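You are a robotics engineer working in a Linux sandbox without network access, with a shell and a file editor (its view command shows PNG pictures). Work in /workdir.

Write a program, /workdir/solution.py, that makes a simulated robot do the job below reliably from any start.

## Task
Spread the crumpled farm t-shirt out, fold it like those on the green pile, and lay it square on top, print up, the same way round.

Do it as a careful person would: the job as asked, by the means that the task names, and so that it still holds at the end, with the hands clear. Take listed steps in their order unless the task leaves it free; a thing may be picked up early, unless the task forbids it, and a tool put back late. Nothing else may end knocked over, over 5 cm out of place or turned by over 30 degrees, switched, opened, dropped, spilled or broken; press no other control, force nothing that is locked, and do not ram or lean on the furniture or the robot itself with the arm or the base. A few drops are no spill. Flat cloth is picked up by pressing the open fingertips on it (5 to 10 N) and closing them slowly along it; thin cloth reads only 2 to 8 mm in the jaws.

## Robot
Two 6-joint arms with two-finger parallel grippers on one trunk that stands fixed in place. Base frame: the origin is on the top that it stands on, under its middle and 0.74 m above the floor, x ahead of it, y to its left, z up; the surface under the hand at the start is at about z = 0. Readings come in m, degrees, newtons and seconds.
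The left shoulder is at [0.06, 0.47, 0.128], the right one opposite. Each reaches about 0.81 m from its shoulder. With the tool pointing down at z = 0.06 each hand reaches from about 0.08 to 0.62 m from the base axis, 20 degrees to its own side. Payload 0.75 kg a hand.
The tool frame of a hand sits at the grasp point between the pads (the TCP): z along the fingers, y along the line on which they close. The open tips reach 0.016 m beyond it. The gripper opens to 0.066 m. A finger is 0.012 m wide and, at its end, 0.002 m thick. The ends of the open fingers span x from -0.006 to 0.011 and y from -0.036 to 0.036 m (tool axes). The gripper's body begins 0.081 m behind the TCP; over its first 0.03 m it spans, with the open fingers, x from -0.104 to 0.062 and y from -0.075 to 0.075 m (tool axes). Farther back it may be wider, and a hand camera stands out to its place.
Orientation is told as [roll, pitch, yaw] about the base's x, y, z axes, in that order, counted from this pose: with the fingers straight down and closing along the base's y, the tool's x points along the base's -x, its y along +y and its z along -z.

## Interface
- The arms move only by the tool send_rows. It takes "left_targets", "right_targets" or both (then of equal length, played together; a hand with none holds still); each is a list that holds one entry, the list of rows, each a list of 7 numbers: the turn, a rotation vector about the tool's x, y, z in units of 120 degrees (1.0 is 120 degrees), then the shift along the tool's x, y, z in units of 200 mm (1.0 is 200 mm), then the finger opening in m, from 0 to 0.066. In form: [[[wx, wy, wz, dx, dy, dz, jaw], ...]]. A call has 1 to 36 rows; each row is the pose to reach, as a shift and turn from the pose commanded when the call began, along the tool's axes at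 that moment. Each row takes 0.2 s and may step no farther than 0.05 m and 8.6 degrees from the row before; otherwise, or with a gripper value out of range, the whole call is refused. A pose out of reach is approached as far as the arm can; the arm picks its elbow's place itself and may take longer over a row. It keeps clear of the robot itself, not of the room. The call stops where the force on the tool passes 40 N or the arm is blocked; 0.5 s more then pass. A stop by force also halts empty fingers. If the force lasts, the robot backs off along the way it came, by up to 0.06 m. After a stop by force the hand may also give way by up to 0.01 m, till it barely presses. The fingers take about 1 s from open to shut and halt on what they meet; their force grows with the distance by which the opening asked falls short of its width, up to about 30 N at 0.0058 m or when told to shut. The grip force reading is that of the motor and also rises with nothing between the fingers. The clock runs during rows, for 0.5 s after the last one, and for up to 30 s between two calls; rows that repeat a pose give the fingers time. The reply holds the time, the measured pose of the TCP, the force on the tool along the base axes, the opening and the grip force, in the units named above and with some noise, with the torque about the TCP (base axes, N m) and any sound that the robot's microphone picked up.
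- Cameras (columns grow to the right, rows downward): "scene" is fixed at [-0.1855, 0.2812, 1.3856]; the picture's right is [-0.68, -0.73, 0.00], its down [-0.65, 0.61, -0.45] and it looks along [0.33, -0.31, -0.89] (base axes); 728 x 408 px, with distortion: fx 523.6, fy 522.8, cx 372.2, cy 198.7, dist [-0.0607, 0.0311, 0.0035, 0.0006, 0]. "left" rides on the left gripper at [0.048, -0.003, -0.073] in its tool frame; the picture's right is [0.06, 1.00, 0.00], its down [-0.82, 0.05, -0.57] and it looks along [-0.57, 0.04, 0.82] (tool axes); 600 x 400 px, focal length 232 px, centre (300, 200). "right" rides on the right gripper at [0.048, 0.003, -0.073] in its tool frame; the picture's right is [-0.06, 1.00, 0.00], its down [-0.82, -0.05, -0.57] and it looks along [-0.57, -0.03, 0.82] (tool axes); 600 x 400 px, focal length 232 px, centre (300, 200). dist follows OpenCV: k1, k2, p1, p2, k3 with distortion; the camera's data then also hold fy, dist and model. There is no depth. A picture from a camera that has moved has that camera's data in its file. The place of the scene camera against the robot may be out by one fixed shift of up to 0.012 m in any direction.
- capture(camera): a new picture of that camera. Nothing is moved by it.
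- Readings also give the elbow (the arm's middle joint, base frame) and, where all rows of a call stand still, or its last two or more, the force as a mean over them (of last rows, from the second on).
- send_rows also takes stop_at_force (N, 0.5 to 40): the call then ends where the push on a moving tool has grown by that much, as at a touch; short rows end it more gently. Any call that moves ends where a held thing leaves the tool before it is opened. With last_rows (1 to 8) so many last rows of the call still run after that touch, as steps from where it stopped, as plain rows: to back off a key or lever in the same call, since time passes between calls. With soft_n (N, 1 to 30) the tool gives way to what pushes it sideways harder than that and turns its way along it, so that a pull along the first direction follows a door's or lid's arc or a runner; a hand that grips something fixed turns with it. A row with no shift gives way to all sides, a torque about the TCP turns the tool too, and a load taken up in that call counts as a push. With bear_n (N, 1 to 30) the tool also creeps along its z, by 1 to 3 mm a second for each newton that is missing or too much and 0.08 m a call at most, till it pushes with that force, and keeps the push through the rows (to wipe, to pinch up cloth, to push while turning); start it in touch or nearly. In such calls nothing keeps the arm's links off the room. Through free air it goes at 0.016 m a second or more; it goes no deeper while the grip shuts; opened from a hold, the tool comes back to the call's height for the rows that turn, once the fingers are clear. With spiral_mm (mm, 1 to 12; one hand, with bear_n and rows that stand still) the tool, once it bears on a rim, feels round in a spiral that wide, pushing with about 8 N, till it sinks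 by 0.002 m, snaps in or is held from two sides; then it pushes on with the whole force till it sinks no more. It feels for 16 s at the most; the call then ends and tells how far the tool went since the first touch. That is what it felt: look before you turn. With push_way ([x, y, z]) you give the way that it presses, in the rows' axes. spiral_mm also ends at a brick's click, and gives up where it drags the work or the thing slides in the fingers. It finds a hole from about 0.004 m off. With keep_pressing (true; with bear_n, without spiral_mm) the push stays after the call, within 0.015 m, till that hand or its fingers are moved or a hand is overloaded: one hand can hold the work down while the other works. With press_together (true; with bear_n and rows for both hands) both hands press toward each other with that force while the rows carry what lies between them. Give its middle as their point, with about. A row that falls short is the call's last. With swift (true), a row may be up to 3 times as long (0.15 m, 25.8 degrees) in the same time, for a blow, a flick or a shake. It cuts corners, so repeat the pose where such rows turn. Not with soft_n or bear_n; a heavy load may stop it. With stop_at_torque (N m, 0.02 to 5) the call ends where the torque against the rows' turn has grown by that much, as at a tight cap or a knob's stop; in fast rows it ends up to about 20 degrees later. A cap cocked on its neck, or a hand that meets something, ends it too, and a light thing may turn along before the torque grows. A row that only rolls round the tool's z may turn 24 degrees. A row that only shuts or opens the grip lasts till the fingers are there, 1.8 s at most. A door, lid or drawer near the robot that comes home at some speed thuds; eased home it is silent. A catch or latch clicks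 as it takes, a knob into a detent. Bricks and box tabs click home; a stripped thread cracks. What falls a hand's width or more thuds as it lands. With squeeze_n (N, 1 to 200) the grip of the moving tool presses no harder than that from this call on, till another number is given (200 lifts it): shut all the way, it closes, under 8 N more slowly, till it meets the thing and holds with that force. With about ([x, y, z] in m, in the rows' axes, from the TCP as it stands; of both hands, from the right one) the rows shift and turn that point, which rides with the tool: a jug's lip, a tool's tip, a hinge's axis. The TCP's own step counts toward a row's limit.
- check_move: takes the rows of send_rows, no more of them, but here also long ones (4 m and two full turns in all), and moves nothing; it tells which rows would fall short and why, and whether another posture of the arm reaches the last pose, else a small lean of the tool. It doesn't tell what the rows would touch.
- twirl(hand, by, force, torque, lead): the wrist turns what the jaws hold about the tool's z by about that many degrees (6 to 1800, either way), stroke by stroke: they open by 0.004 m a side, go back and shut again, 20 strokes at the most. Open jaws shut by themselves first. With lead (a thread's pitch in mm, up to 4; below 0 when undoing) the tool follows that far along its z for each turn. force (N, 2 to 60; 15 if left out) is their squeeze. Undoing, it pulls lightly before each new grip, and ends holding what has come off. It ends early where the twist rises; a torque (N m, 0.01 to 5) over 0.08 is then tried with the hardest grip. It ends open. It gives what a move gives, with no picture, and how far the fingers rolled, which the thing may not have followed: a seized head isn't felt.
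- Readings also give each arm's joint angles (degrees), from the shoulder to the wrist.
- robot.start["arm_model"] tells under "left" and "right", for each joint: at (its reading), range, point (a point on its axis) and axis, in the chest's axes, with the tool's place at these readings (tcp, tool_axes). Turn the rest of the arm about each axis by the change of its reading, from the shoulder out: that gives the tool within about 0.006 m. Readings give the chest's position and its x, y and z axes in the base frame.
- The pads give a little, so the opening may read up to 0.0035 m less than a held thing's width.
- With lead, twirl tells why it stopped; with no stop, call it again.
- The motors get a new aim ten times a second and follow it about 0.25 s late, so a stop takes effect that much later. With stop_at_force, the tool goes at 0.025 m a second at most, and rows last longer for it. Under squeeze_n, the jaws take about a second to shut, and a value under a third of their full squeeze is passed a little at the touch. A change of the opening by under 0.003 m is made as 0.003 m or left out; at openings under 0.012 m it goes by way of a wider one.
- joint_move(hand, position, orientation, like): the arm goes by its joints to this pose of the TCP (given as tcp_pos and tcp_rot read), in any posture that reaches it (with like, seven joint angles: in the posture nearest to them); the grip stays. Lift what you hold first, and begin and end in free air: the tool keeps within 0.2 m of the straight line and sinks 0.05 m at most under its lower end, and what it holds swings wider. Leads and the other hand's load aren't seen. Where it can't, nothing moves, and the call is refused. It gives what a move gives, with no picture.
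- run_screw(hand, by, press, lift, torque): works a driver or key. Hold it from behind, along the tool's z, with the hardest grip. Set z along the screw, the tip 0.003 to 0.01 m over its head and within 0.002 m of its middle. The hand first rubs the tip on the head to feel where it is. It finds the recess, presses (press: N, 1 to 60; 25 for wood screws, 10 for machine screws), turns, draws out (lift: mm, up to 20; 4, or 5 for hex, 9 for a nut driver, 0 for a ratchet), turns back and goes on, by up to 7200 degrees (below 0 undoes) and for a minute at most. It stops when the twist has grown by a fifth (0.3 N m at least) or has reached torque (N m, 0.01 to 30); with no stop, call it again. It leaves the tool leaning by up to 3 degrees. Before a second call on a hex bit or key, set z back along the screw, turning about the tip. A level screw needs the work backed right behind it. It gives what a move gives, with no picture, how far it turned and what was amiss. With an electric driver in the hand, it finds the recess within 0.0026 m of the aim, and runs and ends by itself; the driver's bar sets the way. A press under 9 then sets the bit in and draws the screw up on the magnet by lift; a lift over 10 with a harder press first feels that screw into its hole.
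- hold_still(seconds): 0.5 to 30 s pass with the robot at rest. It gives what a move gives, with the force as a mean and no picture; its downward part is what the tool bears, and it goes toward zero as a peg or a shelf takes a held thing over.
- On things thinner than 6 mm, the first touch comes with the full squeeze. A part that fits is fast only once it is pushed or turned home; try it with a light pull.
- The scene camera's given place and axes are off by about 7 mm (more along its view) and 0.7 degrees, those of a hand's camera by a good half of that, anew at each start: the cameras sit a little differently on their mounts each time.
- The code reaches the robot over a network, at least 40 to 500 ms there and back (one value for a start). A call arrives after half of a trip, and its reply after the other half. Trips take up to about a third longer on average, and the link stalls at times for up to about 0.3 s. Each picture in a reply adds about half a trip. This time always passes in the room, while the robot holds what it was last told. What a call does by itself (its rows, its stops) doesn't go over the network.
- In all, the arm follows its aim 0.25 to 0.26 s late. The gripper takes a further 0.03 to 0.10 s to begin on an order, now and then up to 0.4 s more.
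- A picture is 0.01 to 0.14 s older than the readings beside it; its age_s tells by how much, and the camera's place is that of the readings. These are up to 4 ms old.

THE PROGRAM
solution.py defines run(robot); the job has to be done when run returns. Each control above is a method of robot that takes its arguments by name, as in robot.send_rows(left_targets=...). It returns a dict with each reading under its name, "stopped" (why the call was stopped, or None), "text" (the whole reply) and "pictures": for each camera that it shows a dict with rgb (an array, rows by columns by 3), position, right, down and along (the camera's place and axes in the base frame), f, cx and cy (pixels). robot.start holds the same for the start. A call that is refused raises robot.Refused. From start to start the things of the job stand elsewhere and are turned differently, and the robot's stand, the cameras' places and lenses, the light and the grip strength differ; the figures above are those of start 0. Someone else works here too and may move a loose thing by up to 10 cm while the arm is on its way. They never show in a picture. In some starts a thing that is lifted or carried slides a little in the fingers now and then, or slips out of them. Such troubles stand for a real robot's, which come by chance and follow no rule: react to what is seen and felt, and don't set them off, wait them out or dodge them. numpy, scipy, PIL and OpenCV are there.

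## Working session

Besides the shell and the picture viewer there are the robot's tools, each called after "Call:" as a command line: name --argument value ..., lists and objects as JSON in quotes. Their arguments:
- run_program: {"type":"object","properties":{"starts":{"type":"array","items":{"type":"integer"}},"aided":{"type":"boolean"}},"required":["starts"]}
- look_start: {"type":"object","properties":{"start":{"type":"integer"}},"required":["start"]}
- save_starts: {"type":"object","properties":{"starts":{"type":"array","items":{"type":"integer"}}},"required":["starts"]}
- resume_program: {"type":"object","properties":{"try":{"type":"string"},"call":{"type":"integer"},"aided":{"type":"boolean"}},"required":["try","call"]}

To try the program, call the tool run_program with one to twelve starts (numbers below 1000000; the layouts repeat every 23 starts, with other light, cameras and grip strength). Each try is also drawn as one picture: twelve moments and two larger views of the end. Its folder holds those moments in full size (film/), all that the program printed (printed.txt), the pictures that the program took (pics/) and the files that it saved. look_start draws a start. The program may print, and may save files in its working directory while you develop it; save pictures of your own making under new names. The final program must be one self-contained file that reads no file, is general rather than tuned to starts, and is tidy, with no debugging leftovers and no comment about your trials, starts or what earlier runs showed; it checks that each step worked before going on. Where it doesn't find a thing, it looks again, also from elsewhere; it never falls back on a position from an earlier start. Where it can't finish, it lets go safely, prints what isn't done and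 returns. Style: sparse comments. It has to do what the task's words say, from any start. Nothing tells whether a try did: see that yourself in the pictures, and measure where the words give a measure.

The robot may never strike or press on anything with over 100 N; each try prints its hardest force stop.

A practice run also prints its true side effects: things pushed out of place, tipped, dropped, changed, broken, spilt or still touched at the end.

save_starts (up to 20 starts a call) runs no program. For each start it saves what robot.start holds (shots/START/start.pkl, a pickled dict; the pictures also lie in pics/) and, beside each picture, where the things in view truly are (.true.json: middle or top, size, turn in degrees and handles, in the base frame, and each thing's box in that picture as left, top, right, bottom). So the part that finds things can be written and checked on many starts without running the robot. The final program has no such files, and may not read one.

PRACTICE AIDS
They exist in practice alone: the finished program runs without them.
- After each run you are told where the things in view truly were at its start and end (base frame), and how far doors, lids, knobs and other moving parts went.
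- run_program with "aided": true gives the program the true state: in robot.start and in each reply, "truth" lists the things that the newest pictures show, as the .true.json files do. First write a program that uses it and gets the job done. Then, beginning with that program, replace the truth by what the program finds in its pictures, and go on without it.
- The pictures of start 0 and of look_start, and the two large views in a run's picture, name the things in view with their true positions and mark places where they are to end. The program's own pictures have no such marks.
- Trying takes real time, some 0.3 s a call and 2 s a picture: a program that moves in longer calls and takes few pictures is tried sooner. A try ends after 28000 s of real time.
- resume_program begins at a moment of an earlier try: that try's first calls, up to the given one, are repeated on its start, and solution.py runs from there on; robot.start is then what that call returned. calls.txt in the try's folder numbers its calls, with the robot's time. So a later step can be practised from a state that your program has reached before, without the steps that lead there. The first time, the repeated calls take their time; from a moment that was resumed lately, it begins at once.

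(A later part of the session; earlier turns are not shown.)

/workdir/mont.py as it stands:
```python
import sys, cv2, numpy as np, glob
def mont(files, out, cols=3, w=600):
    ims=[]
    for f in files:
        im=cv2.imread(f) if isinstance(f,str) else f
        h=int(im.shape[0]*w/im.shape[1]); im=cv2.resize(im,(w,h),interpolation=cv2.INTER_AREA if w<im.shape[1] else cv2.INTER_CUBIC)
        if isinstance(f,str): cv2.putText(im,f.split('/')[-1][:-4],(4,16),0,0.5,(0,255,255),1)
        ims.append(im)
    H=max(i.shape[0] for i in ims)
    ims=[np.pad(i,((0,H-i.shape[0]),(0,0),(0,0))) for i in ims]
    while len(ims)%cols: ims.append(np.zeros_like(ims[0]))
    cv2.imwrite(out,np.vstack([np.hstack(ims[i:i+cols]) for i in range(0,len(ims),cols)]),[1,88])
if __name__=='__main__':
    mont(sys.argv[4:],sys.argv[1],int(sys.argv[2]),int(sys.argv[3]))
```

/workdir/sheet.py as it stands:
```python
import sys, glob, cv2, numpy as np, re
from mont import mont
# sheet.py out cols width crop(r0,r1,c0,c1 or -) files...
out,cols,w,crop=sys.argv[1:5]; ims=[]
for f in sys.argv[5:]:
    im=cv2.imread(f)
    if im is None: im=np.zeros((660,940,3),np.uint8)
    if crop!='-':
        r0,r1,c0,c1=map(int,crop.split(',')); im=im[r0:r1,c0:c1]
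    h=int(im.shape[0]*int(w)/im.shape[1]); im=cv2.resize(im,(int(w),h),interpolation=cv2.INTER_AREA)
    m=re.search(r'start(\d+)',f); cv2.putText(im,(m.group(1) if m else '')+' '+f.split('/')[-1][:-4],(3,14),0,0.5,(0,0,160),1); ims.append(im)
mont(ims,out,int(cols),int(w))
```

View /workdir/start0/pics/000_scene.png

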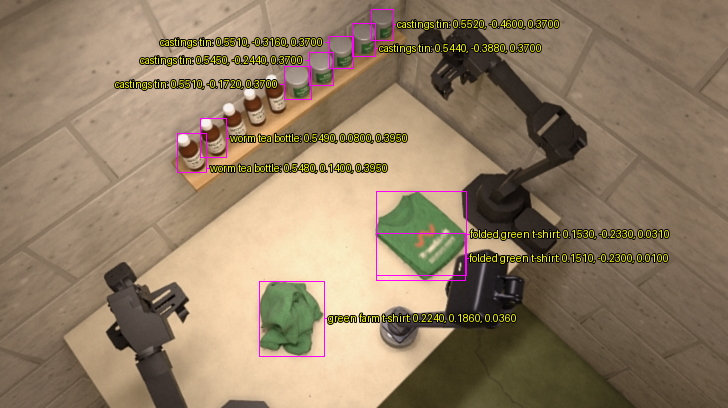

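Call:
run_program --starts '[0,1,2,3,4,5,6,9,10,13,15,17]' --aided true

```text
start 0: the program ran to its end; ended at 305 s after 130 calls; force stops 0; side effects: none; picture: runs/012_start0/film.png
truly, at the start (base frame, m): green farm t-shirt middle [0.224, 0.186, 0.036], its own corners (two of the hem, then the upper outer ends) [[0.203, 0.164, 0.002], [0.225, 0.214, 0.002], [0.215, 0.273, 0.001], [0.266, 0.142, 0.001]], the middle of its top edge [0.216, 0.228, 0.056], 17% lying open; castings tin middle [0.552, -0.46, 0.37], turned -82.0 degrees; castings tin middle [0.544, -0.388, 0.37], turned -83.0 degrees; castings tin middle [0.551, -0.316, 0.37], turned -94.0 degrees; castings tin middle [0.545, -0.244, 0.37], turned -99.0 degrees; worm tea bottle middle [0.548, 0.14, 0.395], turned -90.0 degrees; castings tin middle [0.551, -0.172, 0.37], turned -91.0 degrees; folded green t-shirt middle [0.153, -0.233, 0.031], turned -89.0 degrees; folded green t-shirt middle [0.151, -0.23, 0.01], turned -91.0 degrees; worm tea bottle middle [0.549, 0.08, 0.395], turned -99.0 degrees
truly, at the end (base frame, m): green farm t-shirt middle [0.137, -0.252, 0.057], its own corners (two of the hem, then the upper outer ends) [[0.246, -0.17, 0.062], [0.225, -0.326, 0.014], [0.119, -0.266, 0.055], [0.159, -0.184, 0.059]], the middle of its top edge [0.243, -0.272, 0.043], 28% lying open; castings tin middle [0.552, -0.46, 0.37], turned -82.0 degrees; castings tin middle [0.544, -0.388, 0.37], turned -83.0 degrees; folded green t-shirt middle [0.152, -0.232, 0.031], turned -89.0 degrees; castings tin middle [0.551, -0.316, 0.37], turned -94.0 degrees; folded green t-shirt middle [0.151, -0.23, 0.01], turned -92.0 degrees; castings tin middle [0.545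, -0.244, 0.37], turned -99.0 degrees; castings tin middle [0.551, -0.172, 0.37], turned -91.0 degrees

start 1: the program ran to its end; ended at 493 s after 227 calls; force stops 0; side effects: none; picture: runs/012_start1/film.png
truly, at the start (base frame, m): green farm t-shirt middle [0.152, 0.222, 0.036], its own corners (two of the hem, then the upper outer ends) [[0.139, 0.194, 0.002], [0.144, 0.249, 0.002], [0.115, 0.302, 0.001], [0.206, 0.195, 0.001]], the middle of its top edge [0.131, 0.26, 0.056], 17% lying open; castings tin middle [0.552, -0.46, 0.37], turned -82.0 degrees; castings tin middle [0.544, -0.388, 0.37], turned -83.0 degrees; castings tin middle [0.551, -0.316, 0.37], turned -94.0 degrees; castings tin middle [0.545, -0.244, 0.37], turned -99.0 degrees; castings tin middle [0.551, -0.172, 0.37], turned -91.0 degrees; worm tea bottle middle [0.547, 0.02, 0.395], turned -95.0 degrees; folded green t-shirt middle [0.153, -0.233, 0.031], turned -89.0 degrees; folded green t-shirt middle [0.151, -0.23, 0.01], turned -91.0 degrees; worm tea bottle middle [0.55, -0.04, 0.395], turned -84.0 degrees; worm tea bottle middle [0.546, -0.1, 0.395], turned -82.0 degrees
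truly, at the end (base frame, m): green farm t-shirt middle [0.167, -0.234, 0.057], its own corners (two of the hem, then the upper outer ends) [[0.276, -0.195, 0.032], [0.202, -0.361, 0.023], [0.164, -0.23, 0.063], [0.252, -0.218, 0.056]], the middle of its top edge [0.269, -0.207, 0.054], 28% lying open; folded green t-shirt middle [0.153, -0.233, 0.031], turned -89.0 degrees; castings tin middle [0.552, -0.46, 0.37], turned -82.0 degrees; castings tin middle [0.544, -0.388, 0.37], turned -83.0 degrees; folded green t-shirt middle [0.151, -0.23, 0.01], turned -91.0 degrees; castings tin middle [0.551, -0.316, 0.37], turned -94.0 degrees; castings tin middle [0.545, -0.244, 0.37], turned -99.0 degrees; castings tin middle [0.551, -0.172, 0.37], turned -91.0 degrees

start 2: the program ran to its end; ended at 277 s after 129 calls; force stops 0; side effects: none; picture: runs/012_start2/film.png
truly, at the start (base frame, m): green farm t-shirt middle [0.21, 0.228, 0.036], its own corners (two of the hem, then the upper outer ends) [[0.186, 0.21, 0.002], [0.216, 0.257, 0.002], [0.215, 0.317, 0.001], [0.245, 0.179, 0.001]], the middle of its top edge [0.209, 0.272, 0.056], 17% lying open; castings tin middle [0.594, -0.388, 0.37], turned -83.0 degrees; folded green t-shirt middle [0.203, -0.233, 0.031], turned -89.0 degrees; folded green t-shirt middle [0.201, -0.23, 0.01], turned -91.0 degrees; worm tea bottle middle [0.598, 0.14, 0.395], turned -90.0 degrees
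truly, at the end (base frame, m): green farm t-shirt middle [0.191, -0.24, 0.053], its own corners (two of the hem, then the upper outer ends) [[0.343, -0.191, 0.055], [0.254, -0.375, 0.007], [0.238, -0.254, 0.047], [0.234, -0.143, 0.043]], the middle of its top edge [0.282, -0.237, 0.055], 32% lying open; folded green t-shirt middle [0.203, -0.233, 0.031], turned -89.0 degrees; folded green t-shirt middle [0.201, -0.23, 0.01], turned -91.0 degrees; castings tin middle [0.594, -0.388, 0.37], turned -83.0 degrees

start 3: the program ran to its end; ended at 441 s after 189 calls; force stops 1, the hardest at 48 N; side effects: none; picture: runs/012_start3/film.png
truly, at the start (base frame, m): green farm t-shirt middle [0.229, 0.204, 0.036], its own corners (two of the hem, then the upper outer ends) [[0.208, 0.182, 0.002], [0.231, 0.232, 0.002], [0.22, 0.291, 0.001], [0.271, 0.16, 0.001]], the middle of its top edge [0.221, 0.246, 0.056], 17% lying open; worm tea bottle middle [0.548, 0.14, 0.395], turned -90.0 degrees; castings tin middle [0.545, -0.244, 0.37], turned -99.0 degrees; worm tea bottle middle [0.549, 0.08, 0.395], turned -99.0 degrees; castings tin middle [0.551, -0.172, 0.37], turned -91.0 degrees; folded green t-shirt middle [0.153, -0.233, 0.031], turned -89.0 degrees; folded green t-shirt middle [0.151, -0.23, 0.01], turned -91.0 degrees; worm tea bottle middle [0.547, 0.02, 0.395], turned -95.0 degrees
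truly, at the end (base frame, m): green farm t-shirt middle [0.356, 0.195, 0.021], its own corners (two of the hem, then the upper outer ends) [[0.338, 0.221, 0.007], [0.394, 0.144, 0.009], [0.391, 0.239, 0.022], [0.387, 0.14, 0.019]], the middle of its top edge [0.35, 0.163, 0.043], 18% lying open; folded green t-shirt middle [0.153, -0.233, 0.031], turned -89.0 degrees; folded green t-shirt middle [0.151, -0.23, 0.01], turned -91.0 degrees; castings tin middle [0.545, -0.244, 0.37], turned -99.0 degrees; castings tin middle [0.551, -0.172, 0.37], turned -91.0 degrees

start 4: the program ran to its end; ended at 307 s after 146 calls; force stops 0; side effects: none; picture: runs/012_start4/film.png
truly, at the start (base frame, m): green farm t-shirt middle [0.274, 0.243, 0.036], its own corners (two of the hem, then the upper outer ends) [[0.255, 0.22, 0.002], [0.273, 0.272, 0.002], [0.257, 0.33, 0.001], [0.32, 0.204, 0.001]], the middle of its top edge [0.262, 0.285, 0.056], 18% lying open; castings tin middle [0.602, -0.46, 0.37], turned -82.0 degrees; castings tin middle [0.594, -0.388, 0.37], turned -83.0 degrees; castings tin middle [0.601, -0.316, 0.37], turned -94.0 degrees; castings tin middle [0.595, -0.244, 0.37], turned -99.0 degrees; folded green t-shirt middle [0.203, -0.233, 0.031], turned -89.0 degrees; folded green t-shirt middle [0.201, -0.23, 0.01], turned -91.0 degrees; castings tin middle [0.601, -0.172, 0.37], turned -91.0 degrees; worm tea bottle middle [0.597, 0.02, 0.395], turned -95.0 degrees
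truly, at the end (base frame, m): green farm t-shirt middle [0.199, -0.264, 0.046], its own corners (two of the hem, then the upper outer ends) [[0.333, -0.169, 0.016], [0.248, -0.355, 0.005], [0.269, -0.342, 0.004], [0.221, -0.211, 0.046]], the middle of its top edge [0.297, -0.243, 0.049], 35% lying open; folded green t-shirt middle [0.197, -0.227, 0.031], turned -92.0 degrees; folded green t-shirt middle [0.196, -0.226, 0.01], turned -95.0 degrees; castings tin middle [0.602, -0.46, 0.37], turned -82.0 degrees; castings tin middle [0.594, -0.388, 0.37], turned -83.0 degrees; castings tin middle [0.601, -0.316, 0.37], turned -94.0 degrees; castings tin middle [0.595, -0.244, 0.37], turned -99.0 degrees; castings tin middle [0.601, -0.172, 0.37], turned -91.0 degrees

start 5: the program ran to its end; ended at 274 s after 120 calls; force stops 0; side effects: none; picture: runs/012_start5/film.png
truly, at the start (base frame, m): green farm t-shirt middle [0.151, 0.211, 0.036], its own corners (two of the hem, then the upper outer ends) [[0.136, 0.185, 0.002], [0.146, 0.239, 0.002], [0.122, 0.294, 0.001], [0.203, 0.179, 0.001]], the middle of its top edge [0.133, 0.25, 0.056], 17% lying open; castings tin middle [0.552, -0.46, 0.37], turned -82.0 degrees; castings tin middle [0.544, -0.388, 0.37], turned -83.0 degrees; castings tin middle [0.551, -0.316, 0.37], turned -94.0 degrees; worm tea bottle middle [0.548, 0.14, 0.395], turned -90.0 degrees; castings tin middle [0.545, -0.244, 0.37], turned -99.0 degrees; worm tea bottle middle [0.549, 0.08, 0.395], turned -99.0 degrees; castings tin middle [0.551, -0.172, 0.37], turned -91.0 degrees; folded green t-shirt middle [0.153, -0.233, 0.031], turned -89.0 degrees; folded green t-shirt middle [0.151, -0.23, 0.01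], turned -91.0 degrees; worm tea bottle middle [0.547, 0.02, 0.395], turned -95.0 degrees; worm tea bottle middle [0.546, -0.1, 0.395], turned -82.0 degrees
truly, at the end (base frame, m): green farm t-shirt middle [0.13, -0.242, 0.053], its own corners (two of the hem, then the upper outer ends) [[0.225, -0.195, 0.047], [0.171, -0.368, 0.005], [0.159, -0.319, 0.057], [0.2, -0.16, 0.049]], the middle of its top edge [0.253, -0.276, 0.043], 34% lying open; castings tin middle [0.544, -0.388, 0.37], turned -83.0 degrees; castings tin middle [0.552, -0.46, 0.37], turned -82.0 degrees; folded green t-shirt middle [0.153, -0.233, 0.031], turned -89.0 degrees; folded green t-shirt middle [0.151, -0.23, 0.01], turned -91.0 degrees; castings tin middle [0.551, -0.316, 0.37], turned -94.0 degrees; castings tin middle [0.545, -0.244, 0.37], turned -99.0 degrees; castings tin middle [0.551, -0.172, 0.37], turned -91.0 degrees

start 6: the program ran to its end; ended at 287 s after 137 calls; force stops 0; side effects: none; picture: runs/012_start6/film.png
truly, at the start (base frame, m): green farm t-shirt middle [0.189, 0.205, 0.036], its own corners (two of the hem, then the upper outer ends) [[0.182, 0.176, 0.002], [0.177, 0.231, 0.002], [0.138, 0.277, 0.001], [0.248, 0.189, 0.001]], the middle of its top edge [0.161, 0.238, 0.056], 17% lying open; castings tin middle [0.552, -0.46, 0.37], turned -82.0 degrees; castings tin middle [0.544, -0.388, 0.37], turned -83.0 degrees; castings tin middle [0.551, -0.316, 0.37], turned -94.0 degrees; worm tea bottle middle [0.548, 0.14, 0.395], turned -90.0 degrees; castings tin middle [0.545, -0.244, 0.37], turned -99.0 degrees; worm tea bottle middle [0.549, 0.08, 0.395], turned -99.0 degrees; castings tin middle [0.551, -0.172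, 0.37], turned -91.0 degrees; folded green t-shirt middle [0.153, -0.233, 0.031], turned -89.0 degrees; worm tea bottle middle [0.547, 0.02, 0.395], turned -95.0 degrees; folded green t-shirt middle [0.151, -0.23, 0.01], turned -91.0 degrees; worm tea bottle middle [0.546, -0.1, 0.395], turned -82.0 degrees
truly, at the end (base frame, m): green farm t-shirt middle [0.105, -0.271, 0.063], its own corners (two of the hem, then the upper outer ends) [[0.22, -0.243, 0.049], [0.197, -0.25, 0.049], [0.082, -0.307, 0.057], [0.081, -0.238, 0.07]], the middle of its top edge [0.148, -0.298, 0.043], 22% lying open; castings tin middle [0.544, -0.388, 0.37], turned -83.0 degrees; castings tin middle [0.552, -0.46, 0.37], turned -82.0 degrees; folded green t-shirt middle [0.153, -0.233, 0.031], turned -89.0 degrees; folded green t-shirt middle [0.151, -0.23, 0.01], turned -91.0 degrees; castings tin middle [0.551, -0.316, 0.37], turned -94.0 degrees; castings tin middle [0.545, -0.244, 0.37], turned -99.0 degrees; castings tin middle [0.551, -0.172, 0.37], turned -91.0 degrees

start 9: the program ran to its end; ended at 280 s after 125 calls; force stops 0; side effects: none; picture: runs/012_start9/film.png
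truly, at the start (base frame, m): green farm t-shirt middle [0.2, 0.182, 0.036], its own corners (two of the hem, then the upper outer ends) [[0.184, 0.157, 0.002], [0.196, 0.211, 0.002], [0.173, 0.266, 0.001], [0.251, 0.149, 0.001]], the middle of its top edge [0.183, 0.223, 0.056], 18% lying open; castings tin middle [0.552, -0.46, 0.37], turned -82.0 degrees; castings tin middle [0.544, -0.388, 0.37], turned -83.0 degrees; castings tin middle [0.551, -0.316, 0.37], turned -94.0 degrees; castings tin middle [0.545, -0.244, 0.37], turned -99.0 degrees; worm tea bottle middle [0.548, 0.14, 0.395], turned -90.0 degrees; castings tin middle [0.551, -0.172, 0.37], turned -91.0 degrees; worm tea bottle middle [0.549, 0.08, 0.395], turned -99.0 degrees; folded green t-shirt middle [0.153, -0.233, 0.031], turned -89.0 degrees; folded green t-shirt middle [0.151, -0.23, 0.01], turned -91.0 degrees; worm tea bottle middle [0.546, -0.1, 0.395], turned -82.0 degrees
truly, at the end (base frame, m): green farm t-shirt middle [0.143, -0.28, 0.054], its own corners (two of the hem, then the upper outer ends) [[0.202, -0.183, 0.048], [0.188, -0.201, 0.055], [0.124, -0.323, 0.001], [0.192, -0.258, 0.053]], the middle of its top edge [0.153, -0.314, 0.058], 20% lying open; castings tin middle [0.552, -0.46, 0.37], turned -82.0 degrees; castings tin middle [0.544, -0.388, 0.37], turned -83.0 degrees; folded green t-shirt middle [0.156, -0.219, 0.031], turned -86.0 degrees; castings tin middle [0.551, -0.316, 0.37], turned -94.0 degrees; folded green t-shirt middle [0.157, -0.215, 0.01], turned -88.0 degrees; castings tin middle [0.545, -0.244, 0.37], turned -99.0 degrees; castings tin middle [0.551, -0.172, 0.37], turned -91.0 degrees

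start 10: the program ran to its end; ended at 238 s after 118 calls; force stops 1, the hardest at 40 N; side effects: none; picture: runs/012_start10/film.png
truly, at the start (base frame, m): green farm t-shirt middle [0.157, 0.212, 0.036], its own corners (two of the hem, then the upper outer ends) [[0.151, 0.182, 0.002], [0.143, 0.237, 0.002], [0.102, 0.28, 0.001], [0.216, 0.199, 0.001]], the middle of its top edge [0.127, 0.243, 0.056], 17% lying open; castings tin middle [0.552, -0.46, 0.37], turned -82.0 degrees; castings tin middle [0.544, -0.388, 0.37], turned -83.0 degrees; castings tin middle [0.551, -0.316, 0.37], turned -94.0 degrees; castings tin middle [0.545, -0.244, 0.37], turned -99.0 degrees; castings tin middle [0.551, -0.172, 0.37], turned -91.0 degrees; folded green t-shirt middle [0.153, -0.233, 0.031], turned -89.0 degrees; folded green t-shirt middle [0.151, -0.23, 0.01], turned -91.0 degrees; worm tea bottle middle [0.548, 0.14, 0.395], turned -90.0 degrees
truly, at the end (base frame, m): green farm t-shirt middle [0.301, 0.235, 0.009], its own corners (two of the hem, then the upper outer ends) [[0.518, 0.267, 0.004], [0.504, 0.148, 0.004], [0.22, 0.31, 0.02], [0.202, 0.208, 0.017]], the middle of its top edge [0.103, 0.24, 0.002], 51% lying open; castings tin middle [0.552, -0.46, 0.37], turned -82.0 degrees; castings tin middle [0.544, -0.388, 0.37], turned -83.0 degrees; folded green t-shirt middle [0.153, -0.233, 0.031], turned -89.0 degrees; castings tin middle [0.551, -0.316, 0.37], turned -94.0 degrees; folded green t-shirt middle [0.151, -0.23, 0.01], turned -91.0 degrees; castings tin middle [0.545, -0.244, 0.37], turned -99.0 degrees; castings tin middle [0.551, -0.172, 0.37], turned -91.0 degrees

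start 13: the program ran to its end; ended at 328 s after 149 calls; force stops 0; side effects: none; picture: runs/012_start13/film.png
truly, at the start (base frame, m): green farm t-shirt middle [0.206, 0.208, 0.036], its own corners (two of the hem, then the upper outer ends) [[0.192, 0.181, 0.002], [0.199, 0.236, 0.002], [0.172, 0.29, 0.001], [0.259, 0.179, 0.001]], the middle of its top edge [0.186, 0.247, 0.056], 17% lying open; castings tin middle [0.552, -0.46, 0.37], turned -82.0 degrees; castings tin middle [0.544, -0.388, 0.37], turned -83.0 degrees; castings tin middle [0.551, -0.316, 0.37], turned -94.0 degrees; castings tin middle [0.545, -0.244, 0.37], turned -99.0 degrees; castings tin middle [0.551, -0.172, 0.37], turned -91.0 degrees; folded green t-shirt middle [0.153, -0.233, 0.031], turned -89.0 degrees; folded green t-shirt middle [0.151, -0.23, 0.01], turned -91.0 degrees; worm tea bottle middle [0.55, -0.04, 0.395], turned -84.0 degrees; worm tea bottle middle [0.546, -0.1, 0.395], turned -82.0 degrees
truly, at the end (base frame, m): green farm t-shirt middle [0.111, -0.262, 0.062], its own corners (two of the hem, then the upper outer ends) [[0.178, -0.268, 0.059], [0.149, -0.298, 0.046], [0.068, -0.242, 0.072], [0.086, -0.208, 0.053]], the middle of its top edge [0.217, -0.273, 0.048], 25% lying open; castings tin middle [0.552, -0.46, 0.37], turned -82.0 degrees; castings tin middle [0.544, -0.388, 0.37], turned -83.0 degrees; folded green t-shirt middle [0.153, -0.234, 0.031], turned -89.0 degrees; folded green t-shirt middle [0.151, -0.231, 0.01], turned -92.0 degrees; castings tin middle [0.551, -0.316, 0.37], turned -94.0 degrees; castings tin middle [0.545, -0.244, 0.37], turned -99.0 degrees; castings tin middle [0.551, -0.172, 0.37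], turned -91.0 degrees

start 15: the program ran to its end; ended at 283 s after 131 calls; force stops 0; side effects: none; picture: runs/012_start15/film.png
truly, at the start (base frame, m): green farm t-shirt middle [0.135, 0.247, 0.036], its own corners (two of the hem, then the upper outer ends) [[0.122, 0.219, 0.002], [0.127, 0.274, 0.002], [0.099, 0.327, 0.001], [0.189, 0.219, 0.001]], the middle of its top edge [0.114, 0.285, 0.056], 17% lying open; castings tin middle [0.552, -0.46, 0.37], turned -82.0 degrees; castings tin middle [0.544, -0.388, 0.37], turned -83.0 degrees; castings tin middle [0.551, -0.316, 0.37], turned -94.0 degrees; castings tin middle [0.545, -0.244, 0.37], turned -99.0 degrees; worm tea bottle middle [0.548, 0.14, 0.395], turned -90.0 degrees; castings tin middle [0.551, -0.172, 0.37], turned -91.0 degrees; folded green t-shirt middle [0.153, -0.233, 0.031], turned -89.0 degrees; worm tea bottle middle [0.549, 0.08, 0.395], turned -99.0 degrees; folded green t-shirt middle [0.151, -0.23, 0.01], turned -91.0 degrees; worm tea bottle middle [0.546, -0.1, 0.395], turned -82.0 degrees
truly, at the end (base frame, m): green farm t-shirt middle [0.122, -0.171, 0.045], its own corners (two of the hem, then the upper outer ends) [[0.232, -0.189, 0.043], [0.213, -0.296, 0.055], [0.116, -0.138, 0.039], [0.142, -0.07, 0.017]], the middle of its top edge [0.076, -0.059, 0.002], 36% lying open; castings tin middle [0.552, -0.46, 0.37], turned -82.0 degrees; castings tin middle [0.544, -0.388, 0.37], turned -83.0 degrees; folded green t-shirt middle [0.153, -0.233, 0.031], turned -89.0 degrees; castings tin middle [0.551, -0.316, 0.37], turned -94.0 degrees; folded green t-shirt middle [0.151, -0.23, 0.01], turned -91.0 degrees; castings tin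 middle [0.545, -0.244, 0.37], turned -99.0 degrees; castings tin middle [0.551, -0.172, 0.37], turned -91.0 degrees

start 17: the program ran to its end; ended at 291 s after 112 calls; force stops 0; side effects: none; picture: runs/012_start17/film.png
truly, at the start (base frame, m): green farm t-shirt middle [0.225, 0.185, 0.036], its own corners (two of the hem, then the upper outer ends) [[0.211, 0.158, 0.002], [0.218, 0.213, 0.002], [0.19, 0.266, 0.001], [0.279, 0.157, 0.001]], the middle of its top edge [0.204, 0.224, 0.056], 18% lying open; worm tea bottle middle [0.548, 0.14, 0.395], turned -90.0 degrees; worm tea bottle middle [0.549, 0.08, 0.395], turned -99.0 degrees; folded green t-shirt middle [0.153, -0.233, 0.031], turned -89.0 degrees; folded green t-shirt middle [0.151, -0.23, 0.01], turned -91.0 degrees; worm tea bottle middle [0.547, 0.02, 0.395], turned -95.0 degrees; worm tea bottle middle [0.546, -0.1, 0.395], turned -82.0 degrees
truly, at the end (base frame, m): green farm t-shirt middle [0.347, 0.179, 0.011], its own corners (two of the hem, then the upper outer ends) [[0.564, 0.199, 0.021], [0.544, 0.114, 0.013], [0.276, 0.246, 0.023], [0.23, 0.175, 0.012]], the middle of its top edge [0.152, 0.219, 0.002], 42% lying open; folded green t-shirt middle [0.153, -0.233, 0.031], turned -89.0 degrees; folded green t-shirt middle [0.151, -0.23, 0.01], turned -91.0 degrees
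```

```bash
cd /workdir; for s in 0 1 2 3 4 5 6 9 10 13 15 17; do echo "== $s"; grep -E "variant|state|trouble|FLAT|STRIP|PACKET|PILE|sleeve [-1]|tight" runs/012_start$s/log.txt | cut -c1-150; ls runs/012_start$s | grep -E "^s[0-9]|^t_" | tr '\n' ' '; echo; done
```

```text
== 0
variant 0 {'lay': 0, 'corner': 0, 'roll': 1, 'end': 0, 'over': 0.024}
state 0.13 199 0.0 None 0
state 0.68 216 0.95 [ True False  True  True] 0
state 0.59 206 0.95 [ True  True  True  True] 0
state 0.93 176 0.95 [ True  True False  True] 0
sleeve 1 [0.327 0.244]
sleeve -1 [ 0.279 -0.186]
FLAT 0.94
STRIP [0.329 0.184] -3.2 [0.415 0.145] -0.22
PACKET [0.29 0.2 ] 4.0 [0.198 0.194]
PILE [ 0.144 -0.212] 1.1 [0.209 0.17 ]
s01_heap.jpg s02_line.jpg s03_laid.jpg s04_laid.jpg s05_flat.jpg s06_pull.jpg s07_fold.jpg s08_fold.jpg s09_fold.jpg s10_lifted.jpg s11_half.jpg s12_done.jpg t_hang.jpg t_over.jpg 
== 1
variant 1 {'lay': 1, 'corner': 0, 'roll': 1, 'end': 0, 'over': 0.024}
state 0.15 246 0.0 None 0
state 0.54 209 0.9 [ True False  True  True] 0
state 0.63 218 0.94 [ True False  True  True] 50
state 0.62 208 0.96 [ True  True  True  True] 0
state 0.93 178 0.95 [ True  True False  True] 203
state 0.52 151 0.93 [ True False  True  True] 0
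state 0.6 153 0.92 [ True  True  True  True] 0
state 0.79 178 0.89 [False False  True  True] 0
sleeve 1 [0.289 0.212]
sleeve -1 [ 0.346 -0.199]
FLAT 0.81
STRIP [0.348 0.153] 3.3 [0.369 0.15 ] -0.197
trouble the left hand fell short
STRIP [0.347 0.154] 4.3 [0.37  0.149] -0.19
PACKET [0.295 0.146] 12.8 [0.158 0.196]
PILE [ 0.152 -0.237] 0.8 [0.215 0.178]
s01_heap.jpg s02_line.jpg s03_heap.jpg s04_line.jpg s05_laid.jpg s06_laid.jpg s07_flat.jpg s08_heap.jpg s09_line.jpg s10_laid.jpg s11_laid.jpg s12_flat.jpg s13_pull.jpg s14_pull.jpg s15_fold.jpg s16_fold.jpg s17_fold.jpg s18_lifted.jpg s19_half.jpg s20_done.jpg t_hang.jpg t_over.jpg 
== 2
variant 2 {'lay': 2, 'corner': 0, 'roll': 1, 'end': 0, 'over': 0.024}
state 0.08 200 0.0 None 0
state 0.69 216 0.93 [ True False  True  True] 0
state 0.63 154 0.94 [ True  True  True  True] 0
state 0.96 181 0.96 [ True  True  True  True] 0
sleeve 1 [0.339 0.221]
sleeve -1 [ 0.325 -0.239]
FLAT 0.95
STRIP [0.346 0.143] -0.7 [0.396 0.149] -0.208
PACKET [0.281 0.15 ] 10.4 [0.217 0.212]
PILE [ 0.187 -0.232] 1.0 [0.211 0.176]
s01_heap.jpg s02_line.jpg s03_laid.jpg s04_laid.jpg s05_flat.jpg s06_fold.jpg s07_fold.jpg s08_fold.jpg s09_fold.jpg s10_lifted.jpg s11_half.jpg s12_done.jpg t_hang.jpg t_over.jpg 
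== 3
variant 3 {'lay': 0, 'corner': 1, 'roll': 0, 'end': 0, 'over': 0.024}
state 0.11 180 0.0 None 0
trouble stopped in row 5 (left hand): the force on the tool passed its limit at 48 N (the readings are from after the stop); the commanded pose is now
state 0.35 183 0.72 [False False False False] 0
state 0.66 214 0.91 [ True False  True  True] 143
state 0.56 156 0.92 [ True  True  True  True] 0
state 0.89 178 0.96 [False  True  True  True] 201
state 0.64 219 0.91 [ True False  True  True] 0
state 0.56 157 0.92 [ True  True  True  True] 0
state 0.84 177 0.94 [False  True  True  True] 0
sleeve 1 [0.315 0.235]
sleeve -1 [ 0.349 -0.203]
FLAT 0.86
STRIP [0.335 0.153] -5.6 [0.376 0.148] -0.199
PACKET [0.328 0.196] -21.6 [0.161 0.161]
PILE [ 0.121 -0.232] 0.7 [0.21  0.172]
trouble stopped in row 10 (right hand): the held thing left the tool; the commanded pose is now the measured one
PILE [ 0.121 -0.232] 0.8 [0.21  0.172]
trouble the cloth is out of reach
s01_heap.jpg s02_line.jpg s03_heap.jpg s04_line.jpg s05_laid.jpg s06_laid.jpg s07_flat.jpg s08_heap.jpg s09_line.jpg s10_laid.jpg s11_laid.jpg s12_flat.jpg s13_pull.jpg s14_fold.jpg s15_fold.jpg s16_fold.jpg s17_lifted.jpg s18_half.jpg 
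== 4
variant 4 {'lay': 1, 'corner': 1, 'roll': 1, 'end': 0, 'over': 0.024}
state 0.15 193 0.0 None 0
state 0.65 212 0.93 [ True False  True  True] 0
state 0.61 212 0.94 [ True  True  True  True] 0
state 0.93 176 0.95 [ True  True False  True] 0
sleeve 1 [0.335 0.222]
sleeve -1 [ 0.347 -0.197]
FLAT 0.94
trouble the cloth is not in the fingers
STRIP [0.324 0.203] -4.2 [0.417 0.157] -0.226
PACKET [0.275 0.226] 3.6 [0.2   0.195]
PILE [ 0.199 -0.222] 0.7 [0.212 0.176]
s01_heap.jpg s02_line.jpg s03_laid.jpg s04_laid.jpg s05_flat.jpg s06_pull.jpg s07_fold.jpg s08_fold.jpg s09_fold.jpg s10_fold.jpg s11_fold.jpg s12_lifted.jpg s13_half.jpg s14_done.jpg t_hang.jpg t_over.jpg 
== 5
variant 5 {'lay': 2, 'corner': 1, 'roll': 1, 'end': 0, 'over': 0.024}
state 0.1 191 0.0 None 0
state 0.58 215 0.95 [ True False  True  True] 0
state 0.61 206 0.95 [ True  True  True  True] 0
state 0.96 181 0.97 [ True  True  True  True] 0
sleeve 1 [0.319 0.24 ]
sleeve -1 [ 0.326 -0.245]
FLAT 0.96
STRIP [0.344 0.14 ] -1.7 [0.423 0.16 ] -0.217
PACKET [0.324 0.145] 4.3 [0.217 0.184]
PILE [ 0.146 -0.236] -0.5 [0.21  0.174]
s01_heap.jpg s02_line.jpg s03_laid.jpg s04_laid.jpg s05_flat.jpg s06_fold.jpg s07_fold.jpg s08_fold.jpg s09_lifted.jpg s10_half.jpg s11_done.jpg t_hang.jpg t_over.jpg 
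== 6
variant 6 {'lay': 0, 'corner': 0, 'roll': 1, 'end': 1, 'over': 0.008}
state 0.16 97 0.0 None 0
state 0.53 211 0.9 [ True False  True  True] 0
state 0.58 208 0.94 [ True  True  True  True] 0
state 0.92 175 0.92 [ True  True  True  True] 0
sleeve 1 [0.331 0.247]
sleeve -1 [ 0.282 -0.218]
FLAT 0.91
STRIP [0.338 0.159] -5.6 [0.417 0.144] -0.222
PACKET [0.276 0.185] -4.0 [0.202 0.174]
PILE [ 0.145 -0.234] 0.3 [0.212 0.177]
s01_heap.jpg s02_line.jpg s03_laid.jpg s04_laid.jpg s05_flat.jpg s06_pull.jpg s07_fold.jpg s08_fold.jpg s09_fold.jpg s10_fold.jpg s11_lifted.jpg s12_half.jpg s13_done.jpg t_hang.jpg t_over.jpg 
== 9
variant 7 {'lay': 1, 'corner': 0, 'roll': 0, 'end': 1, 'over': 0.008}
state 0.16 261 0.0 None 0
state 0.72 219 0.93 [ True False  True  True] 0
state 0.61 202 0.95 [ True  True  True  True] 0
trouble the cloth is not in the fingers
state 0.62 204 0.97 [ True  True  True  True] 0
state 0.93 179 0.95 [ True  True  True  True] 0
sleeve 1 [0.317 0.24 ]
sleeve -1 [ 0.303 -0.237]
FLAT 0.94
STRIP [0.32  0.139] -4.5 [0.401 0.16 ] -0.205
PACKET [0.315 0.167] -8.8 [0.17  0.205]
PILE [ 0.133 -0.242] 0.7 [0.213 0.176]
s01_heap.jpg s02_line.jpg s03_laid.jpg s04_laid.jpg s05_laid.jpg s06_flat.jpg s07_fold.jpg s08_fold.jpg s09_lifted.jpg s10_half.jpg s11_done.jpg t_hang.jpg t_over.jpg 
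== 10
variant 8 {'lay': 2, 'corner': 0, 'roll': 1, 'end': 1, 'over': 0.008}
state 0.11 175 0.0 None 0
state 0.54 214 0.86 [ True False  True  True] 0
state 0.62 180 0.96 [ True  True  True  True] 0
trouble the cloth is not in the fingers
state 0.61 181 0.95 [ True  True  True  True] 0
state 0.94 176 0.95 [ True  True False  True] 0
sleeve 1 [0.324 0.245]
sleeve -1 [ 0.347 -0.193]
FLAT 0.94
trouble stopped in row 2 (left hand): the force on the tool passed its limit at 40 N (the readings are from after the stop); the commanded pose is now
trouble the cloth is not in the fingers
STRIP [0.306 0.234] -7.5 [0.416 0.181] -0.214
trouble the cloth is out of reach
STRIP [0.307 0.234] -7.4 [0.416 0.181] -0.215
trouble the cloth is out of reach
s01_heap.jpg s02_line.jpg s03_laid.jpg s04_laid.jpg s05_laid.jpg s06_flat.jpg s07_pull.jpg s08_fold.jpg s09_fold.jpg s10_fold.jpg s11_fold.jpg s12_fold.jpg 
== 13
variant 9 {'lay': 0, 'corner': 1, 'roll': 1, 'end': 1, 'over': 0.008}
state 0.04 246 0.0 None 0
state 0.67 213 0.93 [ True False  True  True] 0
state 0.64 155 0.89 [ True  True  True  True] 0
trouble the cloth is not in the fingers
state 0.64 153 0.89 [ True  True  True  True] 0
state 0.9 184 0.94 [ True  True  True  True] 0
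sleeve 1 [0.346 0.21 ]
sleeve -1 [ 0.33  -0.233]
FLAT 0.88
STRIP [0.327 0.107] -1.1 [0.398 0.137] -0.208
PACKET [0.268 0.115] 2.8 [0.192 0.17 ]
PILE [ 0.145 -0.224] -0.9 [0.215 0.179]
s01_heap.jpg s02_line.jpg s03_laid.jpg s04_laid.jpg s05_laid.jpg s06_flat.jpg s07_pull.jpg s08_fold.jpg s09_fold.jpg s10_fold.jpg s11_fold.jpg s12_lifted.jpg s13_half.jpg s14_done.jpg t_hang.jpg t_over.jpg 
== 15
variant 10 {'lay': 1, 'corner': 1, 'roll': 1, 'end': 1, 'over': 0.008}
state 0.11 159 0.0 None 0
state 0.66 215 0.93 [ True False  True  True] 0
state 0.64 172 0.92 [ True  True  True  True] 0
state 0.92 177 0.94 [ True  True  True  True] 0
sleeve 1 [0.328 0.229]
sleeve -1 [ 0.326 -0.237]
FLAT 0.92
STRIP [0.361 0.148] -10.2 [0.4   0.165] -0.205
PACKET [0.321 0.173] -8.8 [0.219 0.212]
PILE [ 0.15  -0.239] 0.3 [0.21  0.174]
s01_heap.jpg s02_line.jpg s03_laid.jpg s04_laid.jpg s05_flat.jpg s06_fold.jpg s07_fold.jpg s08_fold.jpg s09_fold.jpg s10_lifted.jpg s11_half.jpg s12_done.jpg t_hang.jpg t_over.jpg 
== 17
variant 11 {'lay': 2, 'corner': 1, 'roll': 0, 'end': 1, 'over': 0.008}
state 0.11 162 0.0 None 0
state 0.56 221 0.91 [ True False  True  True] 0
state 0.61 150 0.94 [ True  True  True  True] 0
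state 0.92 178 0.95 [ True  True False  True] 0
sleeve 1 [0.339 0.217]
sleeve -1 [ 0.353 -0.185]
FLAT 0.92
STRIP [0.337 0.174] -16.1 [0.404 0.15 ] -0.211
trouble the cloth is out of reach
STRIP [0.337 0.174] -16.1 [0.404 0.15 ] -0.211
trouble the cloth is out of reach
s01_heap.jpg s02_line.jpg s03_laid.jpg s04_laid.jpg s05_flat.jpg s06_pull.jpg s07_pull.jpg s08_fold.jpg s09_fold.jpg s10_fold.jpg s11_fold.jpg 
```

```bash
cd /workdir && python3 sheet.py v/a.jpg 4 470 - $(for s in 0 1 2 3 4 5 6 9 10 13 15 17; do ls runs/012_start$s/s*_flat.jpg | tail -1; done)
```

```text
(no output)
```

View /workdir/v/a.jpg

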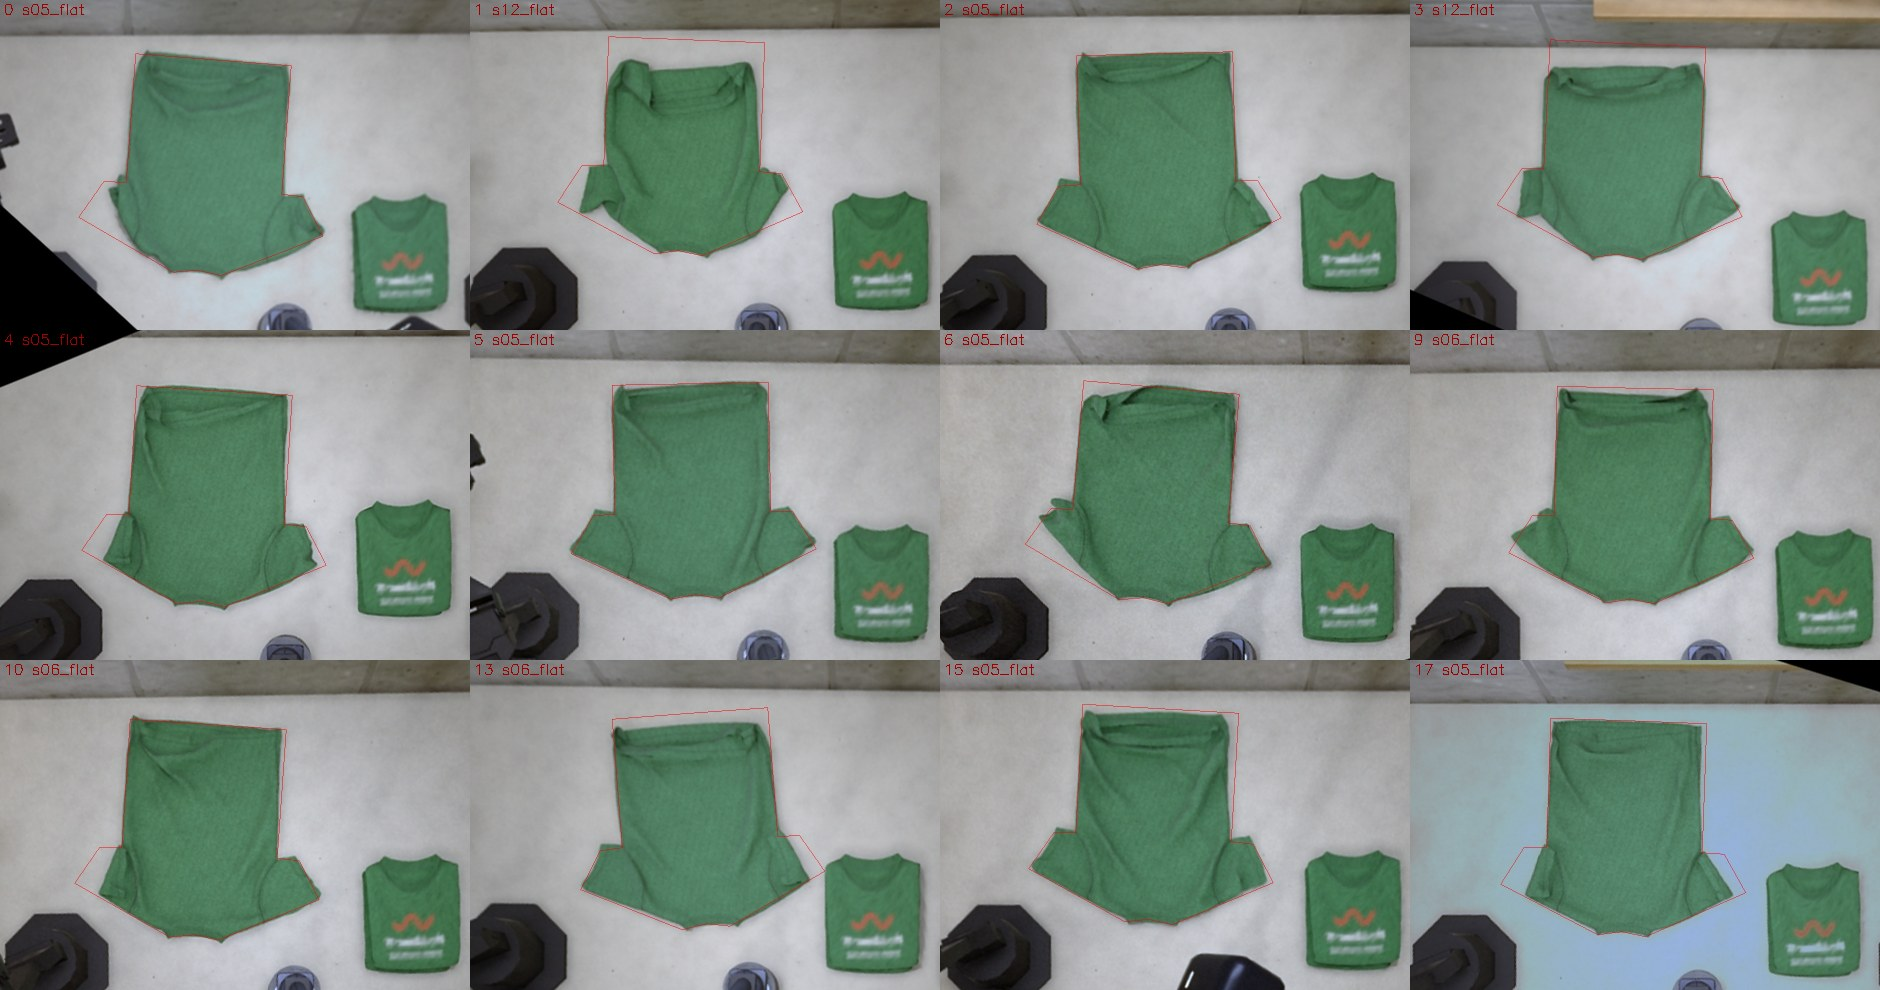

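```bash
cd /workdir && python3 sheet.py v/a.jpg 4 470 - $(for s in 0 1 2 3 4 5 6 9 10 13 15 17; do ls runs/012_start$s/s*_fold.jpg | tail -1; done); python3 sheet.py v/b.jpg 4 470 - runs/012_start{0,1,2,3,4,5,6,9,13,15}/s*_half.jpg;  python3 sheet.py v/c.jpg 4 470 - runs/012_start{0,1,2,4,5,6,9,13,15}/s*_done.jpg
```

```text
(no output)
```

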